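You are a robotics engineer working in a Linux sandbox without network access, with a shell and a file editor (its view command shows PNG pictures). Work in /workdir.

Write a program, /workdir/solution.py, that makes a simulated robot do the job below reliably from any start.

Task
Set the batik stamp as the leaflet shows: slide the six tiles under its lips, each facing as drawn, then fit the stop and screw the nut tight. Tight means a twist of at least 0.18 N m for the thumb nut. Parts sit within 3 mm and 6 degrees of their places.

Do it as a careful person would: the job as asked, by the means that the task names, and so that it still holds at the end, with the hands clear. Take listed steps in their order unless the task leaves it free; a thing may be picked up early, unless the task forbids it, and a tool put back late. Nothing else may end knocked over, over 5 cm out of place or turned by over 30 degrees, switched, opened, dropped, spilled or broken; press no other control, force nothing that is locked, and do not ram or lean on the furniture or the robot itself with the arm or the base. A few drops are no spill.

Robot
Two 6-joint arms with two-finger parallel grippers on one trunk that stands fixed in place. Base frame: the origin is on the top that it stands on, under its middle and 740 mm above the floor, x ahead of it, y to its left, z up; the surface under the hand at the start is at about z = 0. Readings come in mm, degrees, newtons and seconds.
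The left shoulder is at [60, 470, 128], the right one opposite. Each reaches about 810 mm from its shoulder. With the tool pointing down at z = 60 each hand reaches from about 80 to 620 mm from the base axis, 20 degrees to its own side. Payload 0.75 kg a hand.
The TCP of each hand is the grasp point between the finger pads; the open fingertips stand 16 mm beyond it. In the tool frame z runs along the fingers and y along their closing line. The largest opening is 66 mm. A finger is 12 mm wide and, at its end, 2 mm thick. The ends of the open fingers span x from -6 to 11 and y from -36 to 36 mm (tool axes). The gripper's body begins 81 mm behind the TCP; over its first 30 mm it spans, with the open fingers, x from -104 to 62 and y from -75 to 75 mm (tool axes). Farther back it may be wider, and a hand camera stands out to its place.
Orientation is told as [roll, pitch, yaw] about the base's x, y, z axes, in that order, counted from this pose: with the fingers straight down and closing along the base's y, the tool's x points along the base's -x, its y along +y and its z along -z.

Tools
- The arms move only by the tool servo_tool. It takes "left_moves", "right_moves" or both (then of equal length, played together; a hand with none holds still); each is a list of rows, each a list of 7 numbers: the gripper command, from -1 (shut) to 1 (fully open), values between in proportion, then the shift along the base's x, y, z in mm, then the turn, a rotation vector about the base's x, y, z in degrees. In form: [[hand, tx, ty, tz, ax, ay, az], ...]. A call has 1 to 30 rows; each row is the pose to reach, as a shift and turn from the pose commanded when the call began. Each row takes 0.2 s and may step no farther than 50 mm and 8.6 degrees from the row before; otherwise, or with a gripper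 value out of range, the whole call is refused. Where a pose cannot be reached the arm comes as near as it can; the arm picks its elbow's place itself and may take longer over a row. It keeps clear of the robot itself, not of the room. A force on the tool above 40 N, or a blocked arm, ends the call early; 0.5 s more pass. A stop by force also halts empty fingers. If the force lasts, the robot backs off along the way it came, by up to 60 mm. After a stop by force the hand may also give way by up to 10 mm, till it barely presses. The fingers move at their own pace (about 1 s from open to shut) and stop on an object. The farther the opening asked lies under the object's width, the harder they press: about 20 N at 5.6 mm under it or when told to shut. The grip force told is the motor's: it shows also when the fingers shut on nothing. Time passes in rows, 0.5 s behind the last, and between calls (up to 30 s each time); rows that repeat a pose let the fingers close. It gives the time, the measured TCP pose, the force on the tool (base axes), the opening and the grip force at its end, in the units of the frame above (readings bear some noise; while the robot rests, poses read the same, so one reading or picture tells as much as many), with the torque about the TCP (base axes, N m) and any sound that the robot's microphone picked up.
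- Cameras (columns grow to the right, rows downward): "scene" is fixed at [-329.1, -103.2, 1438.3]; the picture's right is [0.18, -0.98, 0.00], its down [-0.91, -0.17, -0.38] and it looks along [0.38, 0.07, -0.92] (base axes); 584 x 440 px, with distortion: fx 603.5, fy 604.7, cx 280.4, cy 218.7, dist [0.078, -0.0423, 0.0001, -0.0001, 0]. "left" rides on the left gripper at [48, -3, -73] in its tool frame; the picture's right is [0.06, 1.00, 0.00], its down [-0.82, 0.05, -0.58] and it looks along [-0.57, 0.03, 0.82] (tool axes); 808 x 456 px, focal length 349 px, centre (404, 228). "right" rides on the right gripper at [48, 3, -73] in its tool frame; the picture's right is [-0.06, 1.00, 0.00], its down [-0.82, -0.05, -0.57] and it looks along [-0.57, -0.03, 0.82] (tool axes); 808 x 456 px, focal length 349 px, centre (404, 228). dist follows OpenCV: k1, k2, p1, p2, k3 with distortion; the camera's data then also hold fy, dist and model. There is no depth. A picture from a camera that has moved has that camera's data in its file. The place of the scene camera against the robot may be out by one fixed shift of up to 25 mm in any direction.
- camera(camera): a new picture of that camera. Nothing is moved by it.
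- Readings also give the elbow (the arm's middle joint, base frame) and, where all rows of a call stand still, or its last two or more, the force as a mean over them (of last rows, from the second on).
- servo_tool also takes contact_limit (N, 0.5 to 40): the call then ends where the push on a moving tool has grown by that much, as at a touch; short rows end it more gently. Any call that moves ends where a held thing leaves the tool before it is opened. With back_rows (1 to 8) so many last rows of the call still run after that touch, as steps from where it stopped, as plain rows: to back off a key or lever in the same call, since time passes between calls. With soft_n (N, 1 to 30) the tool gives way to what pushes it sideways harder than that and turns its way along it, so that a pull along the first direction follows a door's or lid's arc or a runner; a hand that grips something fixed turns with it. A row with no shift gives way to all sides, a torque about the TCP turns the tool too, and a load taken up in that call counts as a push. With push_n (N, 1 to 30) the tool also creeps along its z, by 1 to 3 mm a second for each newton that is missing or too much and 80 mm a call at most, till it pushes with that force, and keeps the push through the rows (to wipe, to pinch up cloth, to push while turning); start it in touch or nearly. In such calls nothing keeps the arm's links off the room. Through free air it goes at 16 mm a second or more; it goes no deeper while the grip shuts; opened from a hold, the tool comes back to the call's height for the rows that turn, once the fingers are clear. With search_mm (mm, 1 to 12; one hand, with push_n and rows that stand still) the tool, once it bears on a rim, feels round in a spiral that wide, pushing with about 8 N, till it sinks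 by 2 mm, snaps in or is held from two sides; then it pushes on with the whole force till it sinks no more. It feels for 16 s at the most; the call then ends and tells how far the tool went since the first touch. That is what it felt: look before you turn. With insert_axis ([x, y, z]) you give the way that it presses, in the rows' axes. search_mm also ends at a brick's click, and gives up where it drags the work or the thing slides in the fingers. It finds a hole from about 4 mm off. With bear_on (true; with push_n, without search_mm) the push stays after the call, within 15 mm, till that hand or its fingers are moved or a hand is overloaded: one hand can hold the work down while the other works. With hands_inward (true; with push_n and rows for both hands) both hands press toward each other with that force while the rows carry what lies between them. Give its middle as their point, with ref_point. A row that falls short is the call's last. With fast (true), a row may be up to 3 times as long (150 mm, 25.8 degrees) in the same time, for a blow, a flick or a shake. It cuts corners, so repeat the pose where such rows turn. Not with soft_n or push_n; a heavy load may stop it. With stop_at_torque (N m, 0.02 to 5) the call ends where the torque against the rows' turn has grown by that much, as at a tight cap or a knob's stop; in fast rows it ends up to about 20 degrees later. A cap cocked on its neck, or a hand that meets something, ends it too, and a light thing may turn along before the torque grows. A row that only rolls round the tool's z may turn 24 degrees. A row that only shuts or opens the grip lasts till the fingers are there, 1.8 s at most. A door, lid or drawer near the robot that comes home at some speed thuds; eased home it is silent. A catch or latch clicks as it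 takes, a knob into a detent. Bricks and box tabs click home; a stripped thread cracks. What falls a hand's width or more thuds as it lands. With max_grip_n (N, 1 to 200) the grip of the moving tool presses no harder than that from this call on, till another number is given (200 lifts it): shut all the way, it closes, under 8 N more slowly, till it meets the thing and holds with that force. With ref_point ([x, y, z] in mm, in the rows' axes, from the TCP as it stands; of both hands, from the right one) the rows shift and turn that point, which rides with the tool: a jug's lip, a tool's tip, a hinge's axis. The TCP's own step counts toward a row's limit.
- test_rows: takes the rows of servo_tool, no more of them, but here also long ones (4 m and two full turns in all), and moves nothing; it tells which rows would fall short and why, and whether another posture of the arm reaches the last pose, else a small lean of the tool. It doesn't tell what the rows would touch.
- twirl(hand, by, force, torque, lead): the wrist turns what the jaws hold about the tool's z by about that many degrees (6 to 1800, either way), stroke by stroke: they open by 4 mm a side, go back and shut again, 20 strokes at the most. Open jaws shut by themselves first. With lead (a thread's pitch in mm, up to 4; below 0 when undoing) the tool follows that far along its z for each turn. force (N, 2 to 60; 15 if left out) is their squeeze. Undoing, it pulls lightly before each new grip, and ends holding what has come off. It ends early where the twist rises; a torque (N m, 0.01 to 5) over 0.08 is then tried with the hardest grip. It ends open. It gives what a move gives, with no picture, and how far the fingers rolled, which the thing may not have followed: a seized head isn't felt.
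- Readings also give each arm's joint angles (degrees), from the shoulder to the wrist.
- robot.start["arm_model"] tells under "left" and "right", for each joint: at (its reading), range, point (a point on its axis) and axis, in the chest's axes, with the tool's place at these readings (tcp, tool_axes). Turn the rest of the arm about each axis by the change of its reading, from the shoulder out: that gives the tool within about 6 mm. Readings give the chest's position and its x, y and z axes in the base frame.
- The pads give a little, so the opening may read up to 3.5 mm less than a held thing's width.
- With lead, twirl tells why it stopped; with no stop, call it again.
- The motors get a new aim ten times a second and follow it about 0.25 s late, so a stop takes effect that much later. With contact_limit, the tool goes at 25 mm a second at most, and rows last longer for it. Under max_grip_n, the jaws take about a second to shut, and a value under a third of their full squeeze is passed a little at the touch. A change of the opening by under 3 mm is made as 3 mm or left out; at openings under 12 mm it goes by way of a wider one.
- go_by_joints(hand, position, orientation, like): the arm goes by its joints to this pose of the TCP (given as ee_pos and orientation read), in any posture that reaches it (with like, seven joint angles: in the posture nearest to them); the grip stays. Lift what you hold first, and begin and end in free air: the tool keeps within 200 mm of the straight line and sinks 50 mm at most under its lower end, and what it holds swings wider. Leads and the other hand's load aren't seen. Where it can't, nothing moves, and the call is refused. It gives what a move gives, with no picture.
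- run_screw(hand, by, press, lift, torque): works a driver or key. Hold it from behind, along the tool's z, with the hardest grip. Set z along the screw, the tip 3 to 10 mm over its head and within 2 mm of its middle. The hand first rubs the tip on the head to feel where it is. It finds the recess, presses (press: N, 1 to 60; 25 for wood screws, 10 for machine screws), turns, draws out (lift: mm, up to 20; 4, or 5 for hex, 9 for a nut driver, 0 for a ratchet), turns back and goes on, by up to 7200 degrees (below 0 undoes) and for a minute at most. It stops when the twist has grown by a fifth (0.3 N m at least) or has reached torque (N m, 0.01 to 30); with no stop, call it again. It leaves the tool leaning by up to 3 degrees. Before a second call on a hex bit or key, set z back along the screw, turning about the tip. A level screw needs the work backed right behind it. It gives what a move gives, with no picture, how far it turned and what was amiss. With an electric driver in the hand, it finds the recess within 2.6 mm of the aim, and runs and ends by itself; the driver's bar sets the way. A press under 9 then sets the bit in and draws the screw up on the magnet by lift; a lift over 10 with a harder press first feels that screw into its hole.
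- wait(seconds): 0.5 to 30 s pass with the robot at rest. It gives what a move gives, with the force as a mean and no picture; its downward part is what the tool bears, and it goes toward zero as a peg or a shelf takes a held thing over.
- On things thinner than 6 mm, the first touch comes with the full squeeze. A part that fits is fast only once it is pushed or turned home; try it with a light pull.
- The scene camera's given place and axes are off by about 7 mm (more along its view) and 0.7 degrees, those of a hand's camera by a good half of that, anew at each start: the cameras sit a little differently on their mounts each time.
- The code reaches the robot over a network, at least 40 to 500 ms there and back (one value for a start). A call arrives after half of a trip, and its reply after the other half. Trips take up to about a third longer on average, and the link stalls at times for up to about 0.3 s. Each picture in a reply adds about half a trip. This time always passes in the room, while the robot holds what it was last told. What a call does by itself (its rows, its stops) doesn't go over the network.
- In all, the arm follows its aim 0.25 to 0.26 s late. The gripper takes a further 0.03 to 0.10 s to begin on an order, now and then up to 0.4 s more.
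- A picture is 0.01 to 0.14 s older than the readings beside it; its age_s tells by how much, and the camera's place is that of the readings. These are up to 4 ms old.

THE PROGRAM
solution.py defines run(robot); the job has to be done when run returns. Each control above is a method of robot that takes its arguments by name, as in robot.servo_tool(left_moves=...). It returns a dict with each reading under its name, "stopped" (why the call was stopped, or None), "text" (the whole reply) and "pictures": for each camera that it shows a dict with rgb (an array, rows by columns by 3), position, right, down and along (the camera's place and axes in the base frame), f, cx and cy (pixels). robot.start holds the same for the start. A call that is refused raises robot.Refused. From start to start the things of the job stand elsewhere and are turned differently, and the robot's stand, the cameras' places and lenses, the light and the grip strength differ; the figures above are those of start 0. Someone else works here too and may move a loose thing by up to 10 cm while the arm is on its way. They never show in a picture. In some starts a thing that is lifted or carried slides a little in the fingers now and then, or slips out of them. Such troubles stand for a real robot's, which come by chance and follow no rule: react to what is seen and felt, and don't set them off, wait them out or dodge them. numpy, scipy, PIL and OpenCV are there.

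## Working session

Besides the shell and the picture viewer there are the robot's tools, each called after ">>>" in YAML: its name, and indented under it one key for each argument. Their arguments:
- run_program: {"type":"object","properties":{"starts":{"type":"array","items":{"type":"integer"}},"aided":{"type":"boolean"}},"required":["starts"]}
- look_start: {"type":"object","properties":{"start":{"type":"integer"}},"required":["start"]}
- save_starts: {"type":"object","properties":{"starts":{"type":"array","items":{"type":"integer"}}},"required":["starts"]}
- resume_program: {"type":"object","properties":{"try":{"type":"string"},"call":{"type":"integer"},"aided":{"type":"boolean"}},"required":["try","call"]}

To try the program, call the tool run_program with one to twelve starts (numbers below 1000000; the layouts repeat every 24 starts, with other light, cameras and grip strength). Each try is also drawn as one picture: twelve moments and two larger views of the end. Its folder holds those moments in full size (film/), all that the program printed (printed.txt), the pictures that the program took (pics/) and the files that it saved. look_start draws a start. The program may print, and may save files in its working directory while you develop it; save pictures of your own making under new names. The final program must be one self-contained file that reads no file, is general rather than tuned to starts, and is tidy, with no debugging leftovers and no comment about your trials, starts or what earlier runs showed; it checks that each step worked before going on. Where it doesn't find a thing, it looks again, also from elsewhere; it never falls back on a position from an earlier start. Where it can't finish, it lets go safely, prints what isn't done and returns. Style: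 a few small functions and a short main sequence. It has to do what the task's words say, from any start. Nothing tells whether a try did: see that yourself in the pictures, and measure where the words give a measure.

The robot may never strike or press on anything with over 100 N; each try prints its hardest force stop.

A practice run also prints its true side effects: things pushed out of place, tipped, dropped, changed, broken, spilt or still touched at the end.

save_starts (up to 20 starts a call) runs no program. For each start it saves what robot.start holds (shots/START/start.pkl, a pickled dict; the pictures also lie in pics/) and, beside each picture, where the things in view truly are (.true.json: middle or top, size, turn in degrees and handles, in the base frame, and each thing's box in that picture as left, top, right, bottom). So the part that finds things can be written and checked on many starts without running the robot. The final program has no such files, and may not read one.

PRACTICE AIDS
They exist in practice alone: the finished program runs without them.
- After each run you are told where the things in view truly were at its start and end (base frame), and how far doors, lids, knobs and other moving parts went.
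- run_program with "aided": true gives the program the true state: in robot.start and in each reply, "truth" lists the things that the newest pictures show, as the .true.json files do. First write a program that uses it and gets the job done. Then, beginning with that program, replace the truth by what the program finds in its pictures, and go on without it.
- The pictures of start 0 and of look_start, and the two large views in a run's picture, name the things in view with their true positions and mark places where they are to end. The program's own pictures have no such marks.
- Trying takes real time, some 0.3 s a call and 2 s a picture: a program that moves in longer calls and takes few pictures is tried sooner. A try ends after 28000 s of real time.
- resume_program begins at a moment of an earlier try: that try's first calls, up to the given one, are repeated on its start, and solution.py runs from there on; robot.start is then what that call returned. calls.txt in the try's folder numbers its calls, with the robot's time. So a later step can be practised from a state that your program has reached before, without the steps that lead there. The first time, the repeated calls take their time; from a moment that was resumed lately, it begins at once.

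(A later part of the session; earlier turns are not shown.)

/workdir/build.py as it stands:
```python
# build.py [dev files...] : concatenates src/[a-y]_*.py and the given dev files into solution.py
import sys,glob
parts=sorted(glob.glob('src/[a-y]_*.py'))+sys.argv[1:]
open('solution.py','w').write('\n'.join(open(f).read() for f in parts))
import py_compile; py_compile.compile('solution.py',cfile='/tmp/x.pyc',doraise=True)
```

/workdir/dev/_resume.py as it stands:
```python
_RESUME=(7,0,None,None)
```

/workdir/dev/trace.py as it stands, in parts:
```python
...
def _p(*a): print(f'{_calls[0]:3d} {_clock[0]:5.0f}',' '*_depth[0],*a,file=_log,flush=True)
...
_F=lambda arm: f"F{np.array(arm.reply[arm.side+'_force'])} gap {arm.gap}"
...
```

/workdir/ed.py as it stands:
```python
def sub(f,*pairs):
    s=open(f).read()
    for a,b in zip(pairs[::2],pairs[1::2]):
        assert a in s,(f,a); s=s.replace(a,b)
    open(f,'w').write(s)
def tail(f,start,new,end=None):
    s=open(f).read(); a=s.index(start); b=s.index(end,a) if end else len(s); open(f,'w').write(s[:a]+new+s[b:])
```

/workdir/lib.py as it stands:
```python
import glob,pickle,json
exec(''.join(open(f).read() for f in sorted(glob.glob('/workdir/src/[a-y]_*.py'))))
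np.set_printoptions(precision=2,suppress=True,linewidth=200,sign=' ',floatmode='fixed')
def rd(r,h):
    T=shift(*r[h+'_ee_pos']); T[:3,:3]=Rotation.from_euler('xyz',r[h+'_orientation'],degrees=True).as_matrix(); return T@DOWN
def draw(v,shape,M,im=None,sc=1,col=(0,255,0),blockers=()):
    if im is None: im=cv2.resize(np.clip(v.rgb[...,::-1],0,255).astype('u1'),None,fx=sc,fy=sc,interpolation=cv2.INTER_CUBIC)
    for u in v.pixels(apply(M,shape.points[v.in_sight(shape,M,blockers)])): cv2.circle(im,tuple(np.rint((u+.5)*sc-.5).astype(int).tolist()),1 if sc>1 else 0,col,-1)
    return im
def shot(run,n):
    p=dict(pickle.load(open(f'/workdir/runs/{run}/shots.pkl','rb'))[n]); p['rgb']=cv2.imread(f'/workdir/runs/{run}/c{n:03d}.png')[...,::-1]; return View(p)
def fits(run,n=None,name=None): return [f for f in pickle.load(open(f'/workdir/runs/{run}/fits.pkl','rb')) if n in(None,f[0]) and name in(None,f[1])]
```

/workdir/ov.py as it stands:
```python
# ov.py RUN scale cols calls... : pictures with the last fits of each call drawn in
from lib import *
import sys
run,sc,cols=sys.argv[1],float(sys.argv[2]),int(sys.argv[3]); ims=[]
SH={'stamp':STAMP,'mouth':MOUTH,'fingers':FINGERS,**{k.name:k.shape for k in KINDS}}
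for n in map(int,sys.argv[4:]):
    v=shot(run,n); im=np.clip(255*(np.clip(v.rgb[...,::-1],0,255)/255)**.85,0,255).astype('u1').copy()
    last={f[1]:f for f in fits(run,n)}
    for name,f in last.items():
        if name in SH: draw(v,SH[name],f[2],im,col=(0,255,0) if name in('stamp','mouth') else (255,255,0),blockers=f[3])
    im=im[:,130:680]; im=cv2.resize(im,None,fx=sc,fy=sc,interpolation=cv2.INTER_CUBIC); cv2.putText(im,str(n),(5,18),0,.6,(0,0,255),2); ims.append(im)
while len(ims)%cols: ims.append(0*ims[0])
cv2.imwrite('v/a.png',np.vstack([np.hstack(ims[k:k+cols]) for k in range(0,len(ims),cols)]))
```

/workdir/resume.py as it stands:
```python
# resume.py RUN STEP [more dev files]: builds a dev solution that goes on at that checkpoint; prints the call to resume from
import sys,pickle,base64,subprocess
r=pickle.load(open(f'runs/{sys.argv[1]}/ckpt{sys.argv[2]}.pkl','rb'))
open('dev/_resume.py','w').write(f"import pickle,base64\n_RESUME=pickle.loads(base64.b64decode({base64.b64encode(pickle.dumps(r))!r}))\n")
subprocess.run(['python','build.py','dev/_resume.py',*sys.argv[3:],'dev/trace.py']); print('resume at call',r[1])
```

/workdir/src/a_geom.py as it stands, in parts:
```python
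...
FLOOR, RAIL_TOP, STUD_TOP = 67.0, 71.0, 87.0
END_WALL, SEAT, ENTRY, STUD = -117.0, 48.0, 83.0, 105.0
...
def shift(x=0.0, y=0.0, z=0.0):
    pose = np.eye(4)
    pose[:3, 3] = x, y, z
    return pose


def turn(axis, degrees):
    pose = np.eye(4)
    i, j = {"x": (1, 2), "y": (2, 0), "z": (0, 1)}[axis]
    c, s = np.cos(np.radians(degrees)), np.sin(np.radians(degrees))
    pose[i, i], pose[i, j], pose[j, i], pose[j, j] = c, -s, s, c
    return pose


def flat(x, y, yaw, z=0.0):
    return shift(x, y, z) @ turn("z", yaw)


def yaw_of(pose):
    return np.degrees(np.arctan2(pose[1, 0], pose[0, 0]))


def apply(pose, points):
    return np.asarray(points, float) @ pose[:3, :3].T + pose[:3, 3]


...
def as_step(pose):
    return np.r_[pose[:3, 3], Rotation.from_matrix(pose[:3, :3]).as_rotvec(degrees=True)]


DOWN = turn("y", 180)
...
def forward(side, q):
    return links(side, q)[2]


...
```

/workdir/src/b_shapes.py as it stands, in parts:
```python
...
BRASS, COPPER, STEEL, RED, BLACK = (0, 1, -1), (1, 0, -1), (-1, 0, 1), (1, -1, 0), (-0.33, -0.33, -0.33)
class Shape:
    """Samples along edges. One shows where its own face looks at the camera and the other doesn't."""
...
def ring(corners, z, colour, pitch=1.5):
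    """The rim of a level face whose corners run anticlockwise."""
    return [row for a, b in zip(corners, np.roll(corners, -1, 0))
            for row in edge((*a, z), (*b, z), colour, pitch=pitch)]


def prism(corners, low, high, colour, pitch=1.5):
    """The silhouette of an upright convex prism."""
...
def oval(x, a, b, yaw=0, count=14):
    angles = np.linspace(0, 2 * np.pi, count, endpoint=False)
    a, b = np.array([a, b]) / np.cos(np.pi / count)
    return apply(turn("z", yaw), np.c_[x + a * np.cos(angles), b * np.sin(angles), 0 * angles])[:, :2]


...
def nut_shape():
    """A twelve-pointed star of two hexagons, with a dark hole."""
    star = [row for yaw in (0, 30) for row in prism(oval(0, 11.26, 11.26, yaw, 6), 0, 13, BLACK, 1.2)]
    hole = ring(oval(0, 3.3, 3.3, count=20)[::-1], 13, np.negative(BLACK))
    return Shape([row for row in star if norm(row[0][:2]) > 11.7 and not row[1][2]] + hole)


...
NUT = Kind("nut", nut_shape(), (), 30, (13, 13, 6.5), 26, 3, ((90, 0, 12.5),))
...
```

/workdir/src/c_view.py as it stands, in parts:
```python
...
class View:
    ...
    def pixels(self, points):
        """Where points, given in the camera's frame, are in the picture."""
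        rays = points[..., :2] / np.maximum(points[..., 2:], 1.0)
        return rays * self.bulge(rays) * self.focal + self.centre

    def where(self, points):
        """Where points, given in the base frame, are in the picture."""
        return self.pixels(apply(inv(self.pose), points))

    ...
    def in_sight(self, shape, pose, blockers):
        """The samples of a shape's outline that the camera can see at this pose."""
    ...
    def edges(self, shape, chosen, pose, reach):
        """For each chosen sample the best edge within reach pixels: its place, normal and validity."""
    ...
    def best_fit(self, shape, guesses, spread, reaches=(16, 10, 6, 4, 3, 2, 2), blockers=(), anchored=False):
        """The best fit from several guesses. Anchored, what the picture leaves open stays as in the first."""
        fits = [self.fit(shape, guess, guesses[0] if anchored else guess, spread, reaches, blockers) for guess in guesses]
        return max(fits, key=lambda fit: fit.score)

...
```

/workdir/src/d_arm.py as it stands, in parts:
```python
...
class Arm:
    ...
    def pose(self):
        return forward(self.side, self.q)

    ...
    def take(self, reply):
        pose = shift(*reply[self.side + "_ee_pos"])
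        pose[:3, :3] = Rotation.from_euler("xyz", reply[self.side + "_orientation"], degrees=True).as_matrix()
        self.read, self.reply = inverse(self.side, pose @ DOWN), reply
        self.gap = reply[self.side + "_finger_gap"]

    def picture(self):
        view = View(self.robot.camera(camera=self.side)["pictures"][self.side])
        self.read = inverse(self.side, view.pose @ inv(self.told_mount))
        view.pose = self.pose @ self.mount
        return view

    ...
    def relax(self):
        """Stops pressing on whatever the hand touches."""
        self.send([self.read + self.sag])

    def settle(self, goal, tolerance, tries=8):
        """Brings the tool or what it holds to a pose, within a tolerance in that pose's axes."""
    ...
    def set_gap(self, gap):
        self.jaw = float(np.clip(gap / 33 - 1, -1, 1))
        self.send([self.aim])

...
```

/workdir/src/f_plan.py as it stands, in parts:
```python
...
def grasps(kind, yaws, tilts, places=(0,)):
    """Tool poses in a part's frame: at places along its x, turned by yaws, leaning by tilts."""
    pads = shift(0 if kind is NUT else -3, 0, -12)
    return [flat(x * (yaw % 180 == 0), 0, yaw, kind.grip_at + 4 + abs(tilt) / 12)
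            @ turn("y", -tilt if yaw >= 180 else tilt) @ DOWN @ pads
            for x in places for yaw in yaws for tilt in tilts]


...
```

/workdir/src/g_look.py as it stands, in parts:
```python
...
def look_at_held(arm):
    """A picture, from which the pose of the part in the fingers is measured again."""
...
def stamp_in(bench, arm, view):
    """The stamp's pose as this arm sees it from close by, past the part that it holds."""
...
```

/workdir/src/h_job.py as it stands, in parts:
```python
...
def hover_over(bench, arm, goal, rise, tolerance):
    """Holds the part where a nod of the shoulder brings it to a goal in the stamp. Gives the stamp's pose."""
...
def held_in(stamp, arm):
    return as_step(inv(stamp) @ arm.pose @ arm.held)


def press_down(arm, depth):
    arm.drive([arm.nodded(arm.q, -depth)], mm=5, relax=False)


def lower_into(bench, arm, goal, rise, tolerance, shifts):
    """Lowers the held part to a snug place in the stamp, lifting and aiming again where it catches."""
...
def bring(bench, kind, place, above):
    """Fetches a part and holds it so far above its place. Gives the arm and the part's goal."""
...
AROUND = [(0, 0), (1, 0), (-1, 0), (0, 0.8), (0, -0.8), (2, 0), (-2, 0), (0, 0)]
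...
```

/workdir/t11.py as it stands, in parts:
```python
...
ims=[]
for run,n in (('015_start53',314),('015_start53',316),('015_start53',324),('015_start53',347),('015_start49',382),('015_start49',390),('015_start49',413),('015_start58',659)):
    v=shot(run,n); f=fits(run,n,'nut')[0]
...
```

View /workdir/v/a.png

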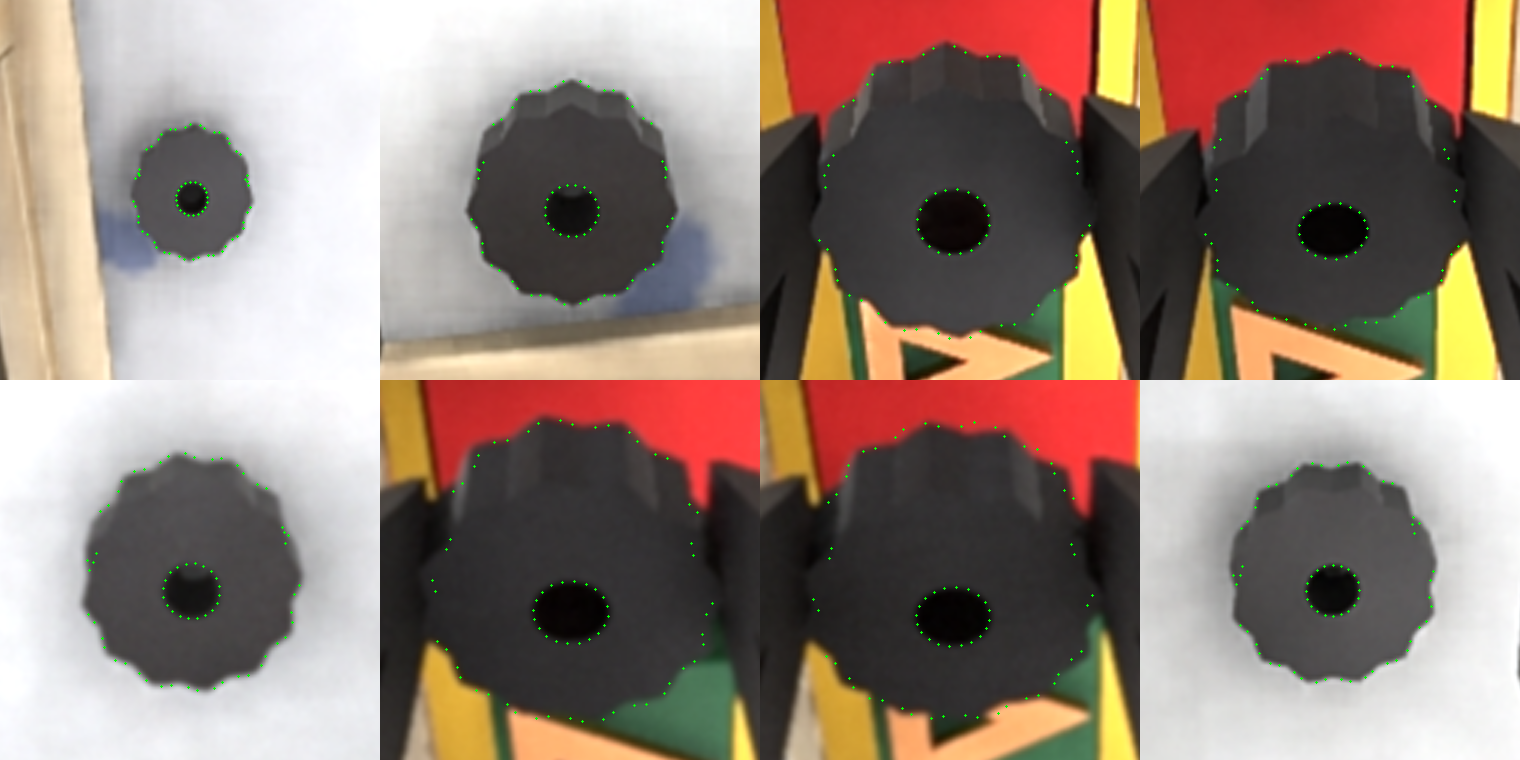

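```bash
cd /workdir && cat > dev/nut1.py <<'E'
def _truth(bench, arm):
    out = bench.robot.camera(camera=arm.side)
    _p('TRUTH', [(t.get('name'), {k: v for k, v in t.items() if k in ('middle', 'top', 'turn', 'size')}) for t in out.get('truth', []) if 'nut' in str(t.get('name')) or 'stop' in str(t.get('name'))])

def screw_nut(bench):
    arm, goal = bring(bench, NUT, flat(STUD, 0, 0, STUD_TOP - 1), shift(-16, 0, 20))
    stamp = stamp_in(bench, arm, look_at_held(arm))
    stamp = hover_over(bench, arm, goal, 5, (0.4, 0.4, 1.5, 1.2, 1.2, 5))
    _truth(bench, arm)
    press_down(arm, held_in(stamp, arm)[2] - goal[2, 3] + 3)
    stamp = stamp_in(bench, arm, look_at_held(arm))
    _truth(bench, arm)
    for by in (180, 360, 720, 1440, 1440, 720):
        arm.take(bench.robot.twirl(hand=arm.side, by=by, force=20, torque=0.25, lead=1.0))
        _p('q', arm.read, 'tool', as_step(inv(stamp) @ arm.pose), _F(arm))
        _truth(bench, arm)
E
python resume.py 015_start53 8 dev/nut1.py; cat shots/0/pics/*scene*.true.json | head -c 1500
```

```text
resume at call 312
{"time_s": 0.0, "things": [{"name": "shoot tile", "centre": [65.0, 247.0, 15.0], "size": [30.0, 40.0, 29.0], "yaw": -8.0, "tilt": 0, "foot_top_z": [0.0, 29.0], "box": [164, 259, 183, 277]}, {"name": "flower tile", "centre": [240.0, 226.0, 15.0], "size": [30.0, 40.0, 29.0], "yaw": -4.0, "tilt": 0, "foot_top_z": [0.0, 29.0], "box": [189, 197, 207, 215]}, {"name": "fish tile", "centre": [290.0, 484.0, 15.0], "size": [30.0, 40.0, 29.0], "yaw": 5.0, "tilt": 0, "foot_top_z": [0.0, 29.0], "box": [99, 165, 116, 180]}, {"name": "fish tile", "centre": [128.0, -95.0, 15.0], "size": [30.0, 40.0, 29.0], "yaw": 3.0, "tilt": 0, "foot_top_z": [0.0, 29.0], "box": [304, 259, 322, 275]}, {"name": "flower tile", "centre": [203.0, 298.0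, 15.0], "size": [30.0, 40.0, 29.0], "yaw": 169.0, "tilt": 0, "foot_top_z": [0.0, 29.0], "box": [158, 205, 177, 223]}, {"name": "shoot tile", "centre": [107.0, 317.0, 15.0], "size": [30.0, 40.0, 29.0], "yaw": -168.0, "tilt": 0, "foot_top_z": [0.0, 29.0], "box": [142, 240, 159, 255]}, {"name": "end stop", "centre": [359.0, -185.0, 5.0], "size": [58.0, 40.0, 10.0], "yaw": -108.0, "tilt": 0, "foot_top_z": [0.0, 10.0], "box": [348, 180, 374, 202]}, {"name": "thumb nut", "centre": [274.0, 50.0, 7.0], "size": [26.0, 26.0, 13.0], "yaw": -84.0, "tilt": 0, "foot_top_z": [0.0, 13.0], "box": [262, 200, 272, 211]}, {"name": "leaflet", "centre": [423.0, 192.0, 133.0], "size": [420.0, 193.0, 265.0], "yaw": -84.0, "tilt": 0, "foot_top_z": [0.0, 265.0], "box": [130, 66, 308, 186]}
```

```bash
cd /workdir && sed -i "s/('middle', 'top', 'turn', 'size')/('centre', 'yaw', 'tilt', 'foot_top_z')/" dev/nut1.py && python resume.py 015_start53 8 dev/nut1.py
```

```text
resume at call 312
```

>>> resume_program:
  try: "015_start53"
  call: 312
  aided: true

```text
start 53: the program ran to its end; ended at 936 s after 52 calls; force stops 0; side effects: none; picture: runs/016_start53/film.png
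truly, at the start (base frame, mm): shoot tile middle [133.0, 163.0, 15.0], turned 64.0 degrees; flower tile middle [10.0, -146.0, 15.0], turned -166.0 degrees; fish tile middle [287.0, -103.0, 15.0], turned -51.0 degrees; fish tile middle [285.0, -230.0, 15.0], turned 160.0 degrees; flower tile middle [96.0, 103.0, 15.0], turned 60.0 degrees; shoot tile middle [-34.0, 152.0, 15.0], turned 157.0 degrees; end stop middle [32.0, -320.0, 5.0], turned 68.0 degrees; thumb nut middle [68.0, -160.0, 7.0], turned 23.0 degrees; stamp back middle [140.0, -100.0, 49.0], turned -90.0 degrees; leaflet middle [444.0, -149.0, 133.0], turned -85.0 degrees
truly, at the end (base frame, mm): shoot tile middle [141.0, -148.0, 81.0], turned 90.0 degrees; flower tile middle [141.0, -28.0, 81.0], turned -90.0 degrees; fish tile middle [141.0, -88.0, 81.0], turned 90.0 degrees; fish tile middle [141.0, -58.0, 81.0], turned -90.0 degrees; flower tile middle [141.0, -118.0, 81.0], turned 90.0 degrees; shoot tile middle [141.0, 2.0, 81.0], turned -90.0 degrees; end stop middle [141.0, -192.0, 71.0], turned -91.0 degrees; thumb nut middle [140.0, -205.0, 83.0], turned 172.0 degrees; stamp back middle [140.0, -100.0, 49.0], turned -90.0 degrees; leaflet middle [444.0, -149.0, 133.0], turned -85.0 degrees
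```

```bash
cd /workdir && cut -c1-600 runs/016_start53/trace.txt
```

```text
312     0  CKPT 8
312     0  screw_nut 
313   617    move 1 [ 14.38   4.97 -12.99  -0.98  14.88  14.42] short [-0.38  0.20  0.01  0.26 -0.53  0.04] play [0.24 0.50 0.48 0.18 0.55 0.07]
314   617     fit nut <fit 68 1.00> [-3.3  2.7 -0.3  0.1  0.0 -7.4]
314   617    = measure <nut [  65.8 -160.5   -0.3] -7>
314   617   = find <nut [  65.8 -160.5   -0.3] -7>
314   617   = plan_for <right g[ -0.0   0.0  19.0   0.0 180.0   0.0] to [105.0   0.0  86.0   0.0   0.0 180.0] True 3>
315   622    move 1 [ -0.04   8.98  12.86   0.27 -22.14  96.47] short [ 0.27 -0.14  0.13  0.01 -0.07 -0.27] play [0.13 0.50 0.48 0.18 0.55 0.07]
316   622     fit nut <fit 61 0.90> [ 0.6 -1.9 -0.3 -0.0 -0.1 -0.2]
316   622    = measure <nut [  66.1 -162.4   -0.6] -8>
317   625     move 1 [ 0.17  2.24  2.72  0.08 -5.09 -0.15] short [ 0.02  0.05 -0.15 -0.04 -0.19 -0.09] play [0.14 0.50 0.48 0.17 0.55 0.11]
318   626     move 1 [ 0.00  0.00  0.00  0.00 -0.69  0.00] short [-0.02 -0.05  0.25  0.20 -0.40 -0.16] play [0.14 0.50 0.48 0.17 0.70 0.11]
318   626    = settle True [-0.5  0.1 -0.9 -0.2 -0.1  0.1]
319   628    move 1 [ 0.00  2.65  1.16  0.17 -3.62 -0.25] short [-0.07  0.11  0.04  0.14 -0.26 -0.21] play [0.14 0.50 0.50 0.23 0.70 0.19]
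319   628    = settle True [-0.0 -0.4 -0.7  0.1 -0.1  0.0]
320   630    = set_gap F[ 0.7 -2.8 -0.1] gap 24.9
321   632    move 1 [ 0.00 -5.34 -3.23  0.01  8.57 -0.02] short [-0.04 -0.39  0.06 -0.03  0.16  0.03] play [0.14 0.50 0.50 0.23 0.70 0.18]
321   632   = pick_up True
323   638   move 3 [ 0.00  1.04  2.39 -0.01 -3.43  0.02] short [ 0.13  0.53 -0.42 -0.47  0.79  0.47] play [0.14 0.71 0.50 0.23 0.70 0.18]
324   638    fit nut <fit 48 0.71> [ 1.7 -1.2 -0.8 -0.3 -5.1  0.0]
324   638   = look_at_held [  1.6  -0.2 -20.7   0.0  -5.0   0.0]
324   638    fit mouth <fit 145 0.94> [-0.2  0.1  0.4  0.0 -0.1  0.1]
324   638   = stamp_in held at [  85.6    0.4  112.0   -9.8    0.1 -179.6]
325   641    move 1 [ 1.07  4.07 -3.05 -1.67  5.03  1.82] short [-0.13  0.18 -0.13 -0.02 -0.22 -0.23] play [0.08 0.71 0.50 0.23 0.70 0.09]
325   641   = settle True [-1.3  0.8  0.9 -0.1  0.2 -0.2]
326   641    fit nut <fit 57 0.84> [ 0.1 -0.0 -0.5 -0.2  0.6  0.0]
326   641   = look_at_held [  1.7  -0.2 -21.1  -0.2  -4.4   0.0]
326   641    fit mouth <fit 140 0.94> [-0.1 -0.0  0.4  0.0 -0.0  0.1]
326   641   = stamp_in held at [ 89.4  -0.6 106.2  -1.2  -0.6 179.8]
326   641   hover_over  right [105.0   0.0  86.0   0.0   0.0 180.0] 5 (0.4, 0.4, 1.5, 1.2, 1.2, 5)
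327   641     fit nut <fit 55 0.81> [ 0.0 -0.1 -0.2 -0.4  0.2  0.3]
327   641    = look_at_held [  1.7  -0.3 -21.3  -0.6  -4.2   0.3]
327   641     fit mouth <fit 145 0.94> [-0.0 -0.0  0.4  0.0  0.0  0.1]
327   641    = stamp_in held at [  89.3   -0.5  106.2    1.6    1.2 -179.9]
328   644     move 1 [-1.48 -2.93  6.17  0.80 -5.13 -1.53] short [ 0.13  0.43 -0.15 -0.12  0.33  0.04] play [0.06 0.71 0.50 0.18 0.70 0.07]
328   644    = settle True [ 0.2  0.1  1.2 -0.1 -0.6 -0.2]
329   644     fit nut <fit 58 0.85> [-0.0 -0.0 -0.3 -0.2  0.6 -0.1]
329   644    = look_at_held [  1.8  -0.4 -21.7  -0.8  -3.6   0.2]
329   644     fit mouth <fit 102 0.91> [ 0.2 -0.1 -0.1 -0.0 -0.2  0.0]
329   644    = stamp_in held at [103.4   0.5  91.8   1.9  -1.0 179.7]
330   647     move 1 [0.00 0.00 0.00 0.00 0.26 0.00] short [ 0.04  0.00 -0.06  0.05 -0.27 -0.00] play [0.06 0.71 0.50 0.18 0.59 0.07]
331   648     move 1 [ 0.00  0.00  0.00  0.12 -0.37  0.00] short [ 0.04 -0.03  0.08 -0.12  0.35  0.15] play [0.06 0.71 0.50 0.14 0.45 0.07]
332   650     move 1 [0.00 0.00 0.00 0.00 0.47 0.00] short [-0.02  0.04  0.05 -0.05 -0.57 -0.03] play [0.06 0.71 0.50 0.14 0.22 0.07]
333   652     move 1 [ 0.00  0.00  0.24 -0.14 -0.84  0.00] short [ 0.01 -0.09  0.14  0.06  0.13 -0.14] play [0.06 0.71 0.55 0.11 0.17 0.07]
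334   654     move 1 [0.00 0.00 0.00 0.00 0.33 0.00] short [-0.01 -0.02  0.02 -0.00  0.33 -0.01] play [0.06 0.71 0.55 0.11 0.30 0.07]
335   656     move 1 [0.00 0.00 0.00 0.00 0.35 0.00] short [-0.11  0.04 -0.02  0.11 -0.05 -0.17] play [0.06 0.71 0.55 0.11 0.28 0.07]
335   656    = settle True [-0.3 -0.0  0.4 -0.3  0.2 -0.4]
336   656     fit nut <fit 57 0.84> [ 0.0  0.0 -0.2  0.0  0.2 -0.1]
336   656    = look_at_held [  1.8  -0.3 -21.8  -0.8  -3.4   0.1]
336   656     fit mouth <fit 104 0.91> [ 0.2  0.1 -0.1 -0.0 -0.1  0.0]
336   656    = stamp_in held at [103.7  -0.0  91.1   0.9  -1.0 179.5]
337   658     move 1 [ 0.00  0.00  0.00 -0.10  0.15  0.00] short [-0.03  0.09 -0.05  0.08 -0.03  0.09] play [0.06 0.71 0.55 0.08 0.27 0.07]
337   658    = settle True [-0.4 -0.0  0.3 -0.4  0.6 -0.3]
338   658     fit nut <fit 56 0.82> [ 0.0 -0.0 -0.1 -0.0  0.0 -0.0]
338   658    = look_at_held [  1.8  -0.3 -21.9  -0.8  -3.4   0.1]
338   658     fit mouth <fit 102 0.90> [ 0.1  0.1  0.2  0.0 -0.2  0.0]
338   658    = stamp_in held at [103.8   0.4  91.0   0.7  -1.1 179.7]
339   661     move 1 [0.00 0.00 0.00 0.00 0.15 0.00] short [ 0.11  0.03 -0.15 -0.16  0.15  0.20] play [0.06 0.71 0.55 0.08 0.33 0.07]
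339   661    = settle True [-0.3  0.1 -0.5 -0.2  0.6 -0.3]
340   661     fit nut <fit 56 0.82> [-0.0  0.0 -0.0  0.1  0.1 -0.1]
340   661    = look_at_held [  1.8  -0.3 -21.9  -0.7  -3.3  -0.0]
340   661     fit mouth <fit 103 0.90> [ 0.1  0.3  0.0 -0.0 -0.1  0.0]
340   661    = stamp_in held at [103.5   0.1  90.6   0.5  -0.7 179.6]
341   663     move 1 [-0.32  0.00  0.11  0.34  0.00  0.00] short [-0.02 -0.09  0.03 -0.09 -0.05  0.14] play [0.07 0.71 0.57 0.06 0.33 0.07]
342   665     move 1 [ 0.00 -0.21  0.00 -0.12  0.00  0.00] short [-0.01 -0.21  0.13 -0.04 -0.01  0.06] play [0.07 0.79 0.57 0.08 0.33 0.07]
343   667     move 1 [ 0.00 -0.16  0.00  0.00  0.23  0.00] short [ 0.01  0.01  0.08  0.11  0.01 -0.04] play [0.07 0.79 0.57 0.08 0.33 0.07]
344   669     move 1 [ 0.00  0.00  0.08  0.00  0.00 -1.68] short [ 0.07 -0.05  0.07 -0.03 -0.10 -0.20] play [0.07 0.79 0.59 0.08 0.33 0.15]
345   671     move 1 [ 0.00  0.00  0.09  0.12 -0.16  0.00] short [ 0.09 -0.06 -0.08 -0.09  0.01  0.18] play [0.07 0.79 0.56 0.06 0.33 0.15]
346   672     move 1 [ 0.00  0.00  0.00  0.00 -0.12  0.00] short [-0.06  0.04 -0.00  0.07 -0.04 -0.09] play [0.07 0.79 0.56 0.06 0.34 0.15]
346   672    = settle True [-0.1 -0.0 -0.6  0.3  0.7  0.8]
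347   672   TRUTH [('end stop', {'centre': [140.0, -192.0, 71.0], 'yaw': -91.0, 'tilt': 0, 'foot_top_z': [66.0, 76.0]}), ('thumb nut', {'centre': [141.0, -205.0, 100.0], 'yaw': 121.0, 'tilt': 4, 'foot_top_z': [93.0, 108.0]})]
347   672   = held_in [ 104.4    0.2   90.4   -0.4   -0.0 -179.2] F[-0.7 -1.9 -0.4] gap 24.9
348   675   = press_down 7.4 F[-0.4 -2.0  4.4] gap 24.9
349   675    fit nut <fit 56 0.82> [-0.1  0.0 -0.0  0.1  0.5 -0.5]
349   675   = look_at_held [  1.7  -0.3 -21.9  -0.6  -2.8  -0.5]
349   675    fit mouth <fit 101 0.91> [ 0.0 -0.1 -0.2 -0.0 -0.1  0.0]
349   675   = stamp_in held at [ 103.5   -0.1   83.0    2.4   -0.9 -179.7]
350   675   TRUTH [('end stop', {'centre': [140.0, -192.0, 71.0], 'yaw': -91.0, 'tilt': 0, 'foot_top_z': [66.0, 76.0]}), ('thumb nut', {'centre': [140.0, -205.0, 93.0], 'yaw': 121.0, 'tilt': 5, 'foot_top_z': [85.0, 101.0]})]
351   694   TEXT twirl {'hand': 'right', 'by': 180, 'force': 20, 'torque': 0.25, 'lead': 1.0} fingers rolled: 180.0 | strokes: 3
351   694   q [ 73.6  -6.8 122.5   2.2  68.2 -18.0] tool [104.6  -0.0 102.7 178.2   2.0   8.2] F[ 0.2 -1.1  0.1] gap 38.9
352   694   TRUTH [('end stop', {'centre': [140.0, -192.0, 71.0], 'yaw': -91.0, 'tilt': 0, 'foot_top_z': [66.0, 76.0]}), ('thumb nut', {'centre': [140.0, -205.0, 88.0], 'yaw': -94.0, 'tilt': 0, 'foot_top_z': [82.0, 95.0]})]
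353   729   TEXT twirl {'hand': 'right', 'by': 360, 'force': 20, 'torque': 0.25, 'lead': 1.0} fingers rolled: 360.0 | strokes: 4
353   729   q [ 73.7  -6.7 122.6   2.0  67.8 -15.3] tool [104.0   0.3 101.9 178.6  -1.7   8.1] F[-1.0 -3.3 -0.9] gap 59.6
354   729   TRUTH [('end stop', {'centre': [140.0, -192.0, 71.0], 'yaw': -91.0, 'tilt': 0, 'foot_top_z': [66.0, 76.0]}), ('thumb nut', {'centre': [140.0, -205.0, 87.0], 'yaw': -105.0, 'tilt': 0, 'foot_top_z': [81.0, 94.0]})]
355   795   TEXT twirl {'hand': 'right', 'by': 720, 'force': 20, 'torque': 0.25, 'lead': 1.0} fingers rolled: 710.0 | strokes: 5
355   795   q [ 73.2  -7.9 123.5   2.3  67.9 151.6] tool [109.2   0.1 103.4 -17.3 174.4  -3.0] F[1.3 2.0 0.1] gap 66.1
356   795   TRUTH [('end stop', {'centre': [140.0, -193.0, 71.0], 'yaw': -91.0, 'tilt': 0, 'foot_top_z': [66.0, 76.0]}), ('thumb nut', {'centre': [140.0, -205.0, 85.0], 'yaw': -93.0, 'tilt': 0, 'foot_top_z': [79.0, 92.0]})]
357   873   TEXT twirl {'hand': 'right', 'by': 1440, 'force': 20, 'torque': 0.25, 'lead': 1.0} fingers rolled: 720.0 | strokes: 5
357   873   q [ 72.7  -7.4 123.8   2.8  67.5 157.7] tool [109.9   0.6  99.4  -7.0 174.7  -3.5] F[ 0.9  2.0 -0.7] gap 66.1
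358   873   TRUTH [('end stop', {'centre': [140.0, -192.0, 71.0], 'yaw': -91.0, 'tilt': 0, 'foot_top_z': [66.0, 76.0]}), ('thumb nut', {'centre': [140.0, -205.0, 83.0], 'yaw': -96.0, 'tilt': 0, 'foot_top_z': [77.0, 90.0]})]
359   932   TEXT twirl {'hand': 'right', 'by': 1440, 'force': 20, 'torque': 0.25, 'lead': 1.0} fingers rolled: 123.0 | strokes: 2 | stopped: the grip shut on nothing
359   932   q [ 74.0  -5.6 120.4   2.7  69.4  47.0] tool [  96.5   -1.8  106.5 -152.0   93.8   -9.0] F[-0.8 -1.8  0.5] gap 0.0
360   932   TRUTH [('end stop', {'centre': [141.0, -192.0, 71.0], 'yaw': -91.0, 'tilt': 0, 'foot_top_z': [66.0, 76.0]}), ('thumb nut', {'centre': [140.0, -205.0, 83.0], 'yaw': 172.0, 'tilt': 0, 'foot_top_z': [77.0, 90.0]})]
361   935   TEXT twirl {'hand': 'right', 'by': 720, 'force': 20, 'torque': 0.25, 'lead': 1.0} fingers rolled: 0.0 | strokes: 0 | stopped: the jaws are shut, and hold nothing
361   935   q [ 74.0  -5.6 120.5   2.7  69.3  47.0] tool [  96.7   -1.8  106.3 -152.0   93.8   -9.0] F[-0.4 -0.3  1.4] gap 0.0
362   935   TRUTH [('end stop', {'centre': [141.0, -192.0, 71.0], 'yaw': -91.0, 'tilt': 0, 'foot_top_z': [66.0, 76.0]}), ('thumb nut', {'centre': [140.0, -205.0, 83.0], 'yaw': 172.0, 'tilt': 0, 'foot_top_z': [77.0, 90.0]})]
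```

```bash
cd /workdir
cat > t12.py <<'E'
from lib import *
from scipy.optimize import least_squares
import re
def shape(R,H,r):
    star=[row for yaw in (0,30) for row in prism(oval(0,R*.866,R*.866,yaw,6),0,H,BLACK,1.2)]
    return Shape([row for row in star if norm(row[0][:2])>R*.9]+ring(oval(0,r,r,count=20)[::-1],H,np.negative(BLACK)))
S=shape(13,13,3.3); rad=norm(S.points[:,:2],axis=1)
for run in ('015_start53','015_start49','015_start58'):
    out=[]
    for f in fits(run,None,'nut'):
        P=f[4]@f[2]
        if abs(P[2,3])>4 or P[2,2]<0.9999 or norm(f[2][:3,3])>175: continue
        v=shot(run,f[0]); P=flat(*P[:2,3],yaw_of(P),0)
        fit=v.best_fit(S,[inv(f[4])@P@turn('z',a) for a in (0,8,15,23)],(5,5,.01,.01,.01,20))
        ch=v.in_sight(S,fit.pose,()); found,o,valid=v.edges(S,ch,fit.pose,2)
        def res(x):
            p=S.points[ch].copy(); p[:,:2]*=np.where(rad[ch]>6,x[0]/13,x[2]/3.3)[:,None]; p[:,2]*=x[1]/13
            return ((found-v.pixels(apply(fit.pose@flat(*x[3:]),p)))*o).sum(1)[valid]
        out.append(least_squares(res,[13,13,3.3,0,0,0],loss='soft_l1',f_scale=.3).x[:3]); print(run,f[0],round(fit.share,2),out[-1],norm(fit.pose[:3,3]).round())
        if len(out)>3: break
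E
OMP_NUM_THREADS=1 python t12.py; OMP_NUM_THREADS=1 python ov.py 016_start53 0.9 3 347 350 352 354 358 360
```

```text
015_start53 316 0.85 [ 13.20  11.32   3.29] 144.0
015_start53 360 0.84 [ 13.24  11.11   3.31] 145.0
015_start53 381 0.89 [ 13.27  10.98   3.29] 145.0
015_start53 401 0.88 [ 13.26  10.94   3.30] 145.0
015_start49 382 0.81 [ 13.06  11.15   3.20] 135.0
015_start49 404 0.8 [ 13.05  11.20   3.17] 136.0
015_start49 426 0.81 [ 13.14  10.95   3.16] 136.0
015_start49 446 0.81 [ 13.04  11.33   3.15] 139.0
015_start58 659 0.81 [ 13.20  10.79   3.25] 143.0
015_start58 663 0.83 [ 13.26  10.70   3.25] 149.0
015_start58 667 0.82 [ 13.22  10.77   3.26] 147.0
015_start58 671 0.79 [ 13.25  10.68   3.25] 145.0
```

View /workdir/v/a.png

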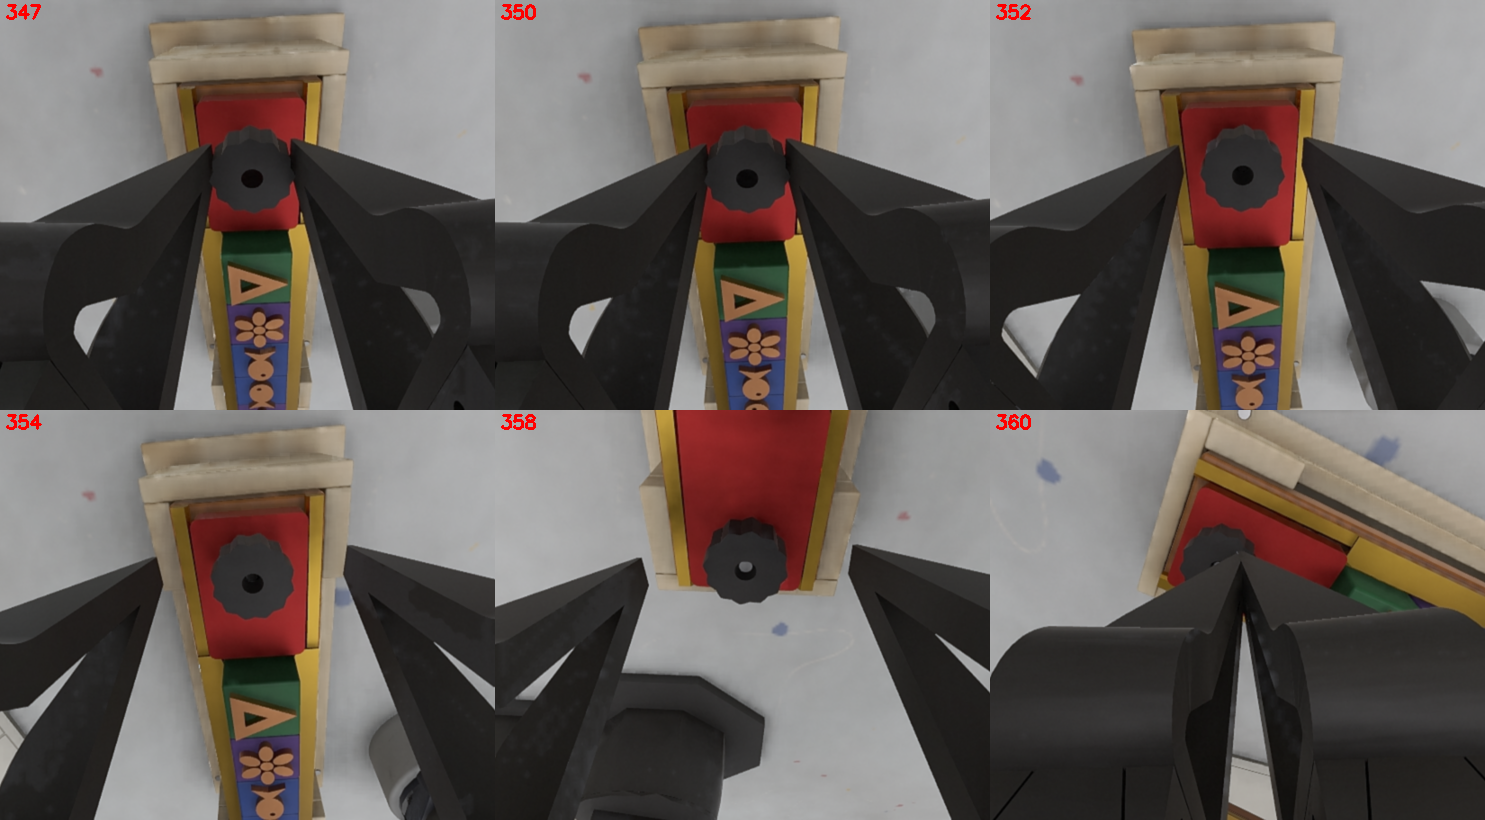

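```bash
cd /workdir && sed -i 's|p\[:,2\]\*=x\[1\]/13|p[:,2]=np.where(p[:,2]>6,13,x[1])|; s|least_squares(res,\[13,13,3.3|least_squares(res,[13,2,3.3|; s|prism(oval(0,R\*.866,R\*.866,yaw,6),0,H|prism(oval(0,R*.866,R*.866,yaw,6),2,H|; s|if norm(row\[0\]\[:2\])>R\*.9\]|if norm(row[0][:2])>R*.9 and not row[1][2]]|' t12.py && OMP_NUM_THREADS=1 python t12.py
```

```text
015_start53 316 0.94 [ 13.20   3.02   3.25] 144.0
015_start53 360 0.94 [ 13.19   3.05   3.25] 145.0
015_start53 381 0.94 [ 13.19   3.14   3.25] 145.0
015_start53 401 0.96 [ 13.17   3.11   3.25] 145.0
015_start49 382 0.96 [ 12.98   2.97   3.15] 135.0
015_start49 404 0.96 [ 12.97   2.88   3.13] 136.0
015_start49 426 0.96 [ 13.00   2.94   3.11] 136.0
015_start49 446 0.96 [ 13.02   2.85   3.11] 139.0
015_start58 659 0.94 [ 13.06   3.01   3.20] 143.0
015_start58 663 0.94 [ 13.09   2.92   3.19] 149.0
015_start58 667 0.94 [ 13.07   2.90   3.20] 147.0
015_start58 671 0.94 [ 13.06   2.83   3.19] 145.0
```

```bash
cd /workdir && python - <<'E'
from ed import *
sub('src/b_shapes.py',"yaw, 6), 0, 13, BLACK, 1.2)","yaw, 6), 3, 13, BLACK, 1.2)","oval(0, 3.3, 3.3, count=20)","oval(0, 3.18, 3.18, count=20)",
"A twelve-pointed star of two hexagons, with a dark hole.","A twelve-pointed star of two hexagons over a hidden collar, with a dark hole.")
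E
cat > t13.py <<'E'
from lib import *
run='016_start53'
mount=None
for n in (324,326,329,336,340,349):
    v=shot(run,n); f=fits(run,n,'nut')[0]; m=fits(run,n,'mouth')[0]
    for sp in ((4,3,3,2,8,3),(1,1,3,1,2,8)):
        g=f[2]@turn('y',3.5); g[:3,3]*=0.96
        fit=v.best_fit(NUT.shape,[g],sp)
        P=inv(m[2])@fit.pose
        print(n,fit.matched,round(fit.share,2),P[:3,3],np.degrees(P[:2,2]),np.sqrt(np.diag(inv(fit.info))))
E
OMP_NUM_THREADS=1 python t13.py
```

```text
324 52 0.76 [  87.45    0.33  113.54] [ 2.93 -0.05] [ 0.26  0.27  0.59  1.46  1.29  1.11]
324 48 0.71 [  87.57    0.31  113.96] [ 3.32 -0.09] [ 0.26  0.27  0.53  1.43  1.27  1.14]
326 56 0.82 [ 91.18  -0.69 108.51] [-3.68 -0.39] [ 0.26  0.26  0.40  1.39  1.01  0.95]
326 56 0.82 [ 91.21  -0.69 108.52] [-3.82 -0.37] [ 0.26  0.26  0.40  1.42  1.04  0.96]
329 59 0.87 [ 105.35    0.41   94.23] [-1.49 -0.51] [ 0.27  0.25  0.40  1.39  1.02  0.92]
329 59 0.87 [ 105.38    0.43   94.23] [-1.69 -0.57] [ 0.27  0.25  0.40  1.39  1.03  0.92]
336 59 0.87 [105.67  -0.10  93.65] [-2.06 -0.47] [ 0.27  0.24  0.39  1.38  1.01  0.91]
336 59 0.87 [105.69  -0.09  93.65] [-2.27 -0.54] [ 0.27  0.24  0.39  1.38  1.03  0.91]
340 60 0.88 [ 105.55    0.05   93.23] [-2.42 -0.40] [ 0.27  0.22  0.38  1.30  1.00  0.88]
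340 60 0.88 [ 105.56    0.05   93.22] [-2.57 -0.42] [ 0.27  0.23  0.38  1.31  1.02  0.89]
349 58 0.85 [105.58  -0.04  85.66] [-4.43  0.62] [ 0.28  0.23  0.38  1.33  1.01  0.93]
349 58 0.85 [105.59  -0.03  85.63] [-4.53  0.60] [ 0.28  0.23  0.37  1.34  1.02  0.93]
```

```bash
cd /workdir && cat > dev/nut1.py <<'E'
def _truth(bench, arm):
    out = bench.robot.camera(camera=arm.side)
    _p('TRUTH', [{k: v for k, v in t.items() if k in ('centre', 'yaw', 'tilt', 'foot_top_z')} for t in out.get('truth', []) if 'nut' in str(t.get('name'))])

def _state(arm, tag):
    with np.printoptions(precision=2): _p(tag, 'read', arm.read, 'aim-read', arm.aim - arm.read, 'M', np.array(arm.reply[arm.side + '_moment']), _F(arm), arm.reply[arm.side+'_finger_force'])

def roll(arm, to, step=7.8, **stop):
    while abs(to - arm.aim[5]) > 0.01:
        by = np.clip(to - arm.aim[5], -170, 170); n = int(abs(by) / step) + 1
        axis = forward(arm.side, arm.aim)[:3, 2]
        arm.take(arm.robot.servo_tool(**{arm.side + "_moves": [[arm.jaw, 0, 0, 0, *(axis * by * k / n).tolist()] for k in range(1, n + 1)]}, **stop))
        arm.aim = arm.aim + np.eye(6)[5] * by
        _state(arm, 'rolled')
        if arm.reply['stopped']:
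            return True

def screw_nut(bench):
    arm, goal = bring(bench, NUT, flat(STUD, 0, 0, STUD_TOP - 4), shift(-16, 0, 23))
    stamp = stamp_in(bench, arm, look_at_held(arm))
    stamp = lower_into(bench, arm, goal, 9, (0.5, 0.4, 1.5, 1.2, 1.5, 5), AROUND)
    _truth(bench, arm)
    grasp = grasps(NUT, (0,), (0,))[0]
    for stroke in range(14):
        if roll(arm, 150, stop_at_torque=0.12):
            break
        arm.relax()
        arm.set_gap(38)
        arm.kind = arm.held = None
        roll(arm, -150, 22)
        view = arm.picture()
        guesses = [inv(arm.mount) @ inv(grasp) @ turn('z', a) for a in (0, 8, 15, 23)]
        fit = view.best_fit(NUT.shape, guesses, (3, 3, 3, 1, 1, 20))
        nut = arm.pose @ arm.mount @ fit.pose
        _p('nut', as_step(inv(stamp) @ nut), 'in tool', (arm.mount @ fit.pose)[:3, 3])
        _truth(bench, arm)
        arm.settle(flat(*nut[:2, 3], yaw_of(arm.pose @ DOWN), nut[2, 3]) @ grasp, (1, 1, 1, 1.5, 1.5, 20))
        arm.set_gap(0)
        _state(arm, 'gripped')
    _truth(bench, arm)
    for k in range(2):
        arm.take(arm.robot.servo_tool(**{arm.side + "_moves": [[arm.jaw, 0, 0, 0, 0, 0, 0]] * 3})); _state(arm, 'still')
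    arm.aim[5] = arm.read[5]
    for k in range(8):
        roll(arm, arm.aim[5] + 3, 1.5); _truth(bench, arm)
        if abs(arm.reply[arm.side + '_moment'][2]) > 0.5: break
    for k in range(8):
        roll(arm, arm.aim[5] - 2, 1.5)
        if arm.aim[5] < arm.read[5]: break
    arm.set_gap(38); _state(arm, 'open'); _truth(bench, arm)
    roll(arm, arm.aim[5] - 10)
    roll(arm, arm.aim[5] + 10)
E
python resume.py 015_start53 8 dev/nut1.py
```

```text
resume at call 312
```

>>> resume_program:
  try: "015_start53"
  call: 312
  aided: true

```text
start 53: the program ran to its end; ended at 843 s after 125 calls; force stops 0; side effects: none; picture: runs/017_start53/film.png
truly, at the start (base frame, mm): shoot tile middle [133.0, 163.0, 15.0], turned 64.0 degrees; flower tile middle [10.0, -146.0, 15.0], turned -166.0 degrees; fish tile middle [287.0, -103.0, 15.0], turned -51.0 degrees; fish tile middle [285.0, -230.0, 15.0], turned 160.0 degrees; flower tile middle [96.0, 103.0, 15.0], turned 60.0 degrees; shoot tile middle [-34.0, 152.0, 15.0], turned 157.0 degrees; end stop middle [32.0, -320.0, 5.0], turned 68.0 degrees; thumb nut middle [68.0, -160.0, 7.0], turned 23.0 degrees; stamp back middle [140.0, -100.0, 49.0], turned -90.0 degrees; leaflet middle [444.0, -149.0, 133.0], turned -85.0 degrees
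truly, at the end (base frame, mm): shoot tile middle [140.0, -148.0, 81.0], turned 90.0 degrees; flower tile middle [140.0, -28.0, 81.0], turned -90.0 degrees; fish tile middle [140.0, -88.0, 81.0], turned 90.0 degrees; fish tile middle [140.0, -58.0, 81.0], turned -90.0 degrees; flower tile middle [140.0, -118.0, 81.0], turned 90.0 degrees; shoot tile middle [140.0, 2.0, 81.0], turned -90.0 degrees; end stop middle [141.0, -193.0, 71.0], turned -91.0 degrees; thumb nut middle [140.0, -205.0, 82.0], turned 107.0 degrees; stamp back middle [140.0, -100.0, 49.0], turned -90.0 degrees; leaflet middle [444.0, -149.0, 133.0], turned -85.0 degrees
```

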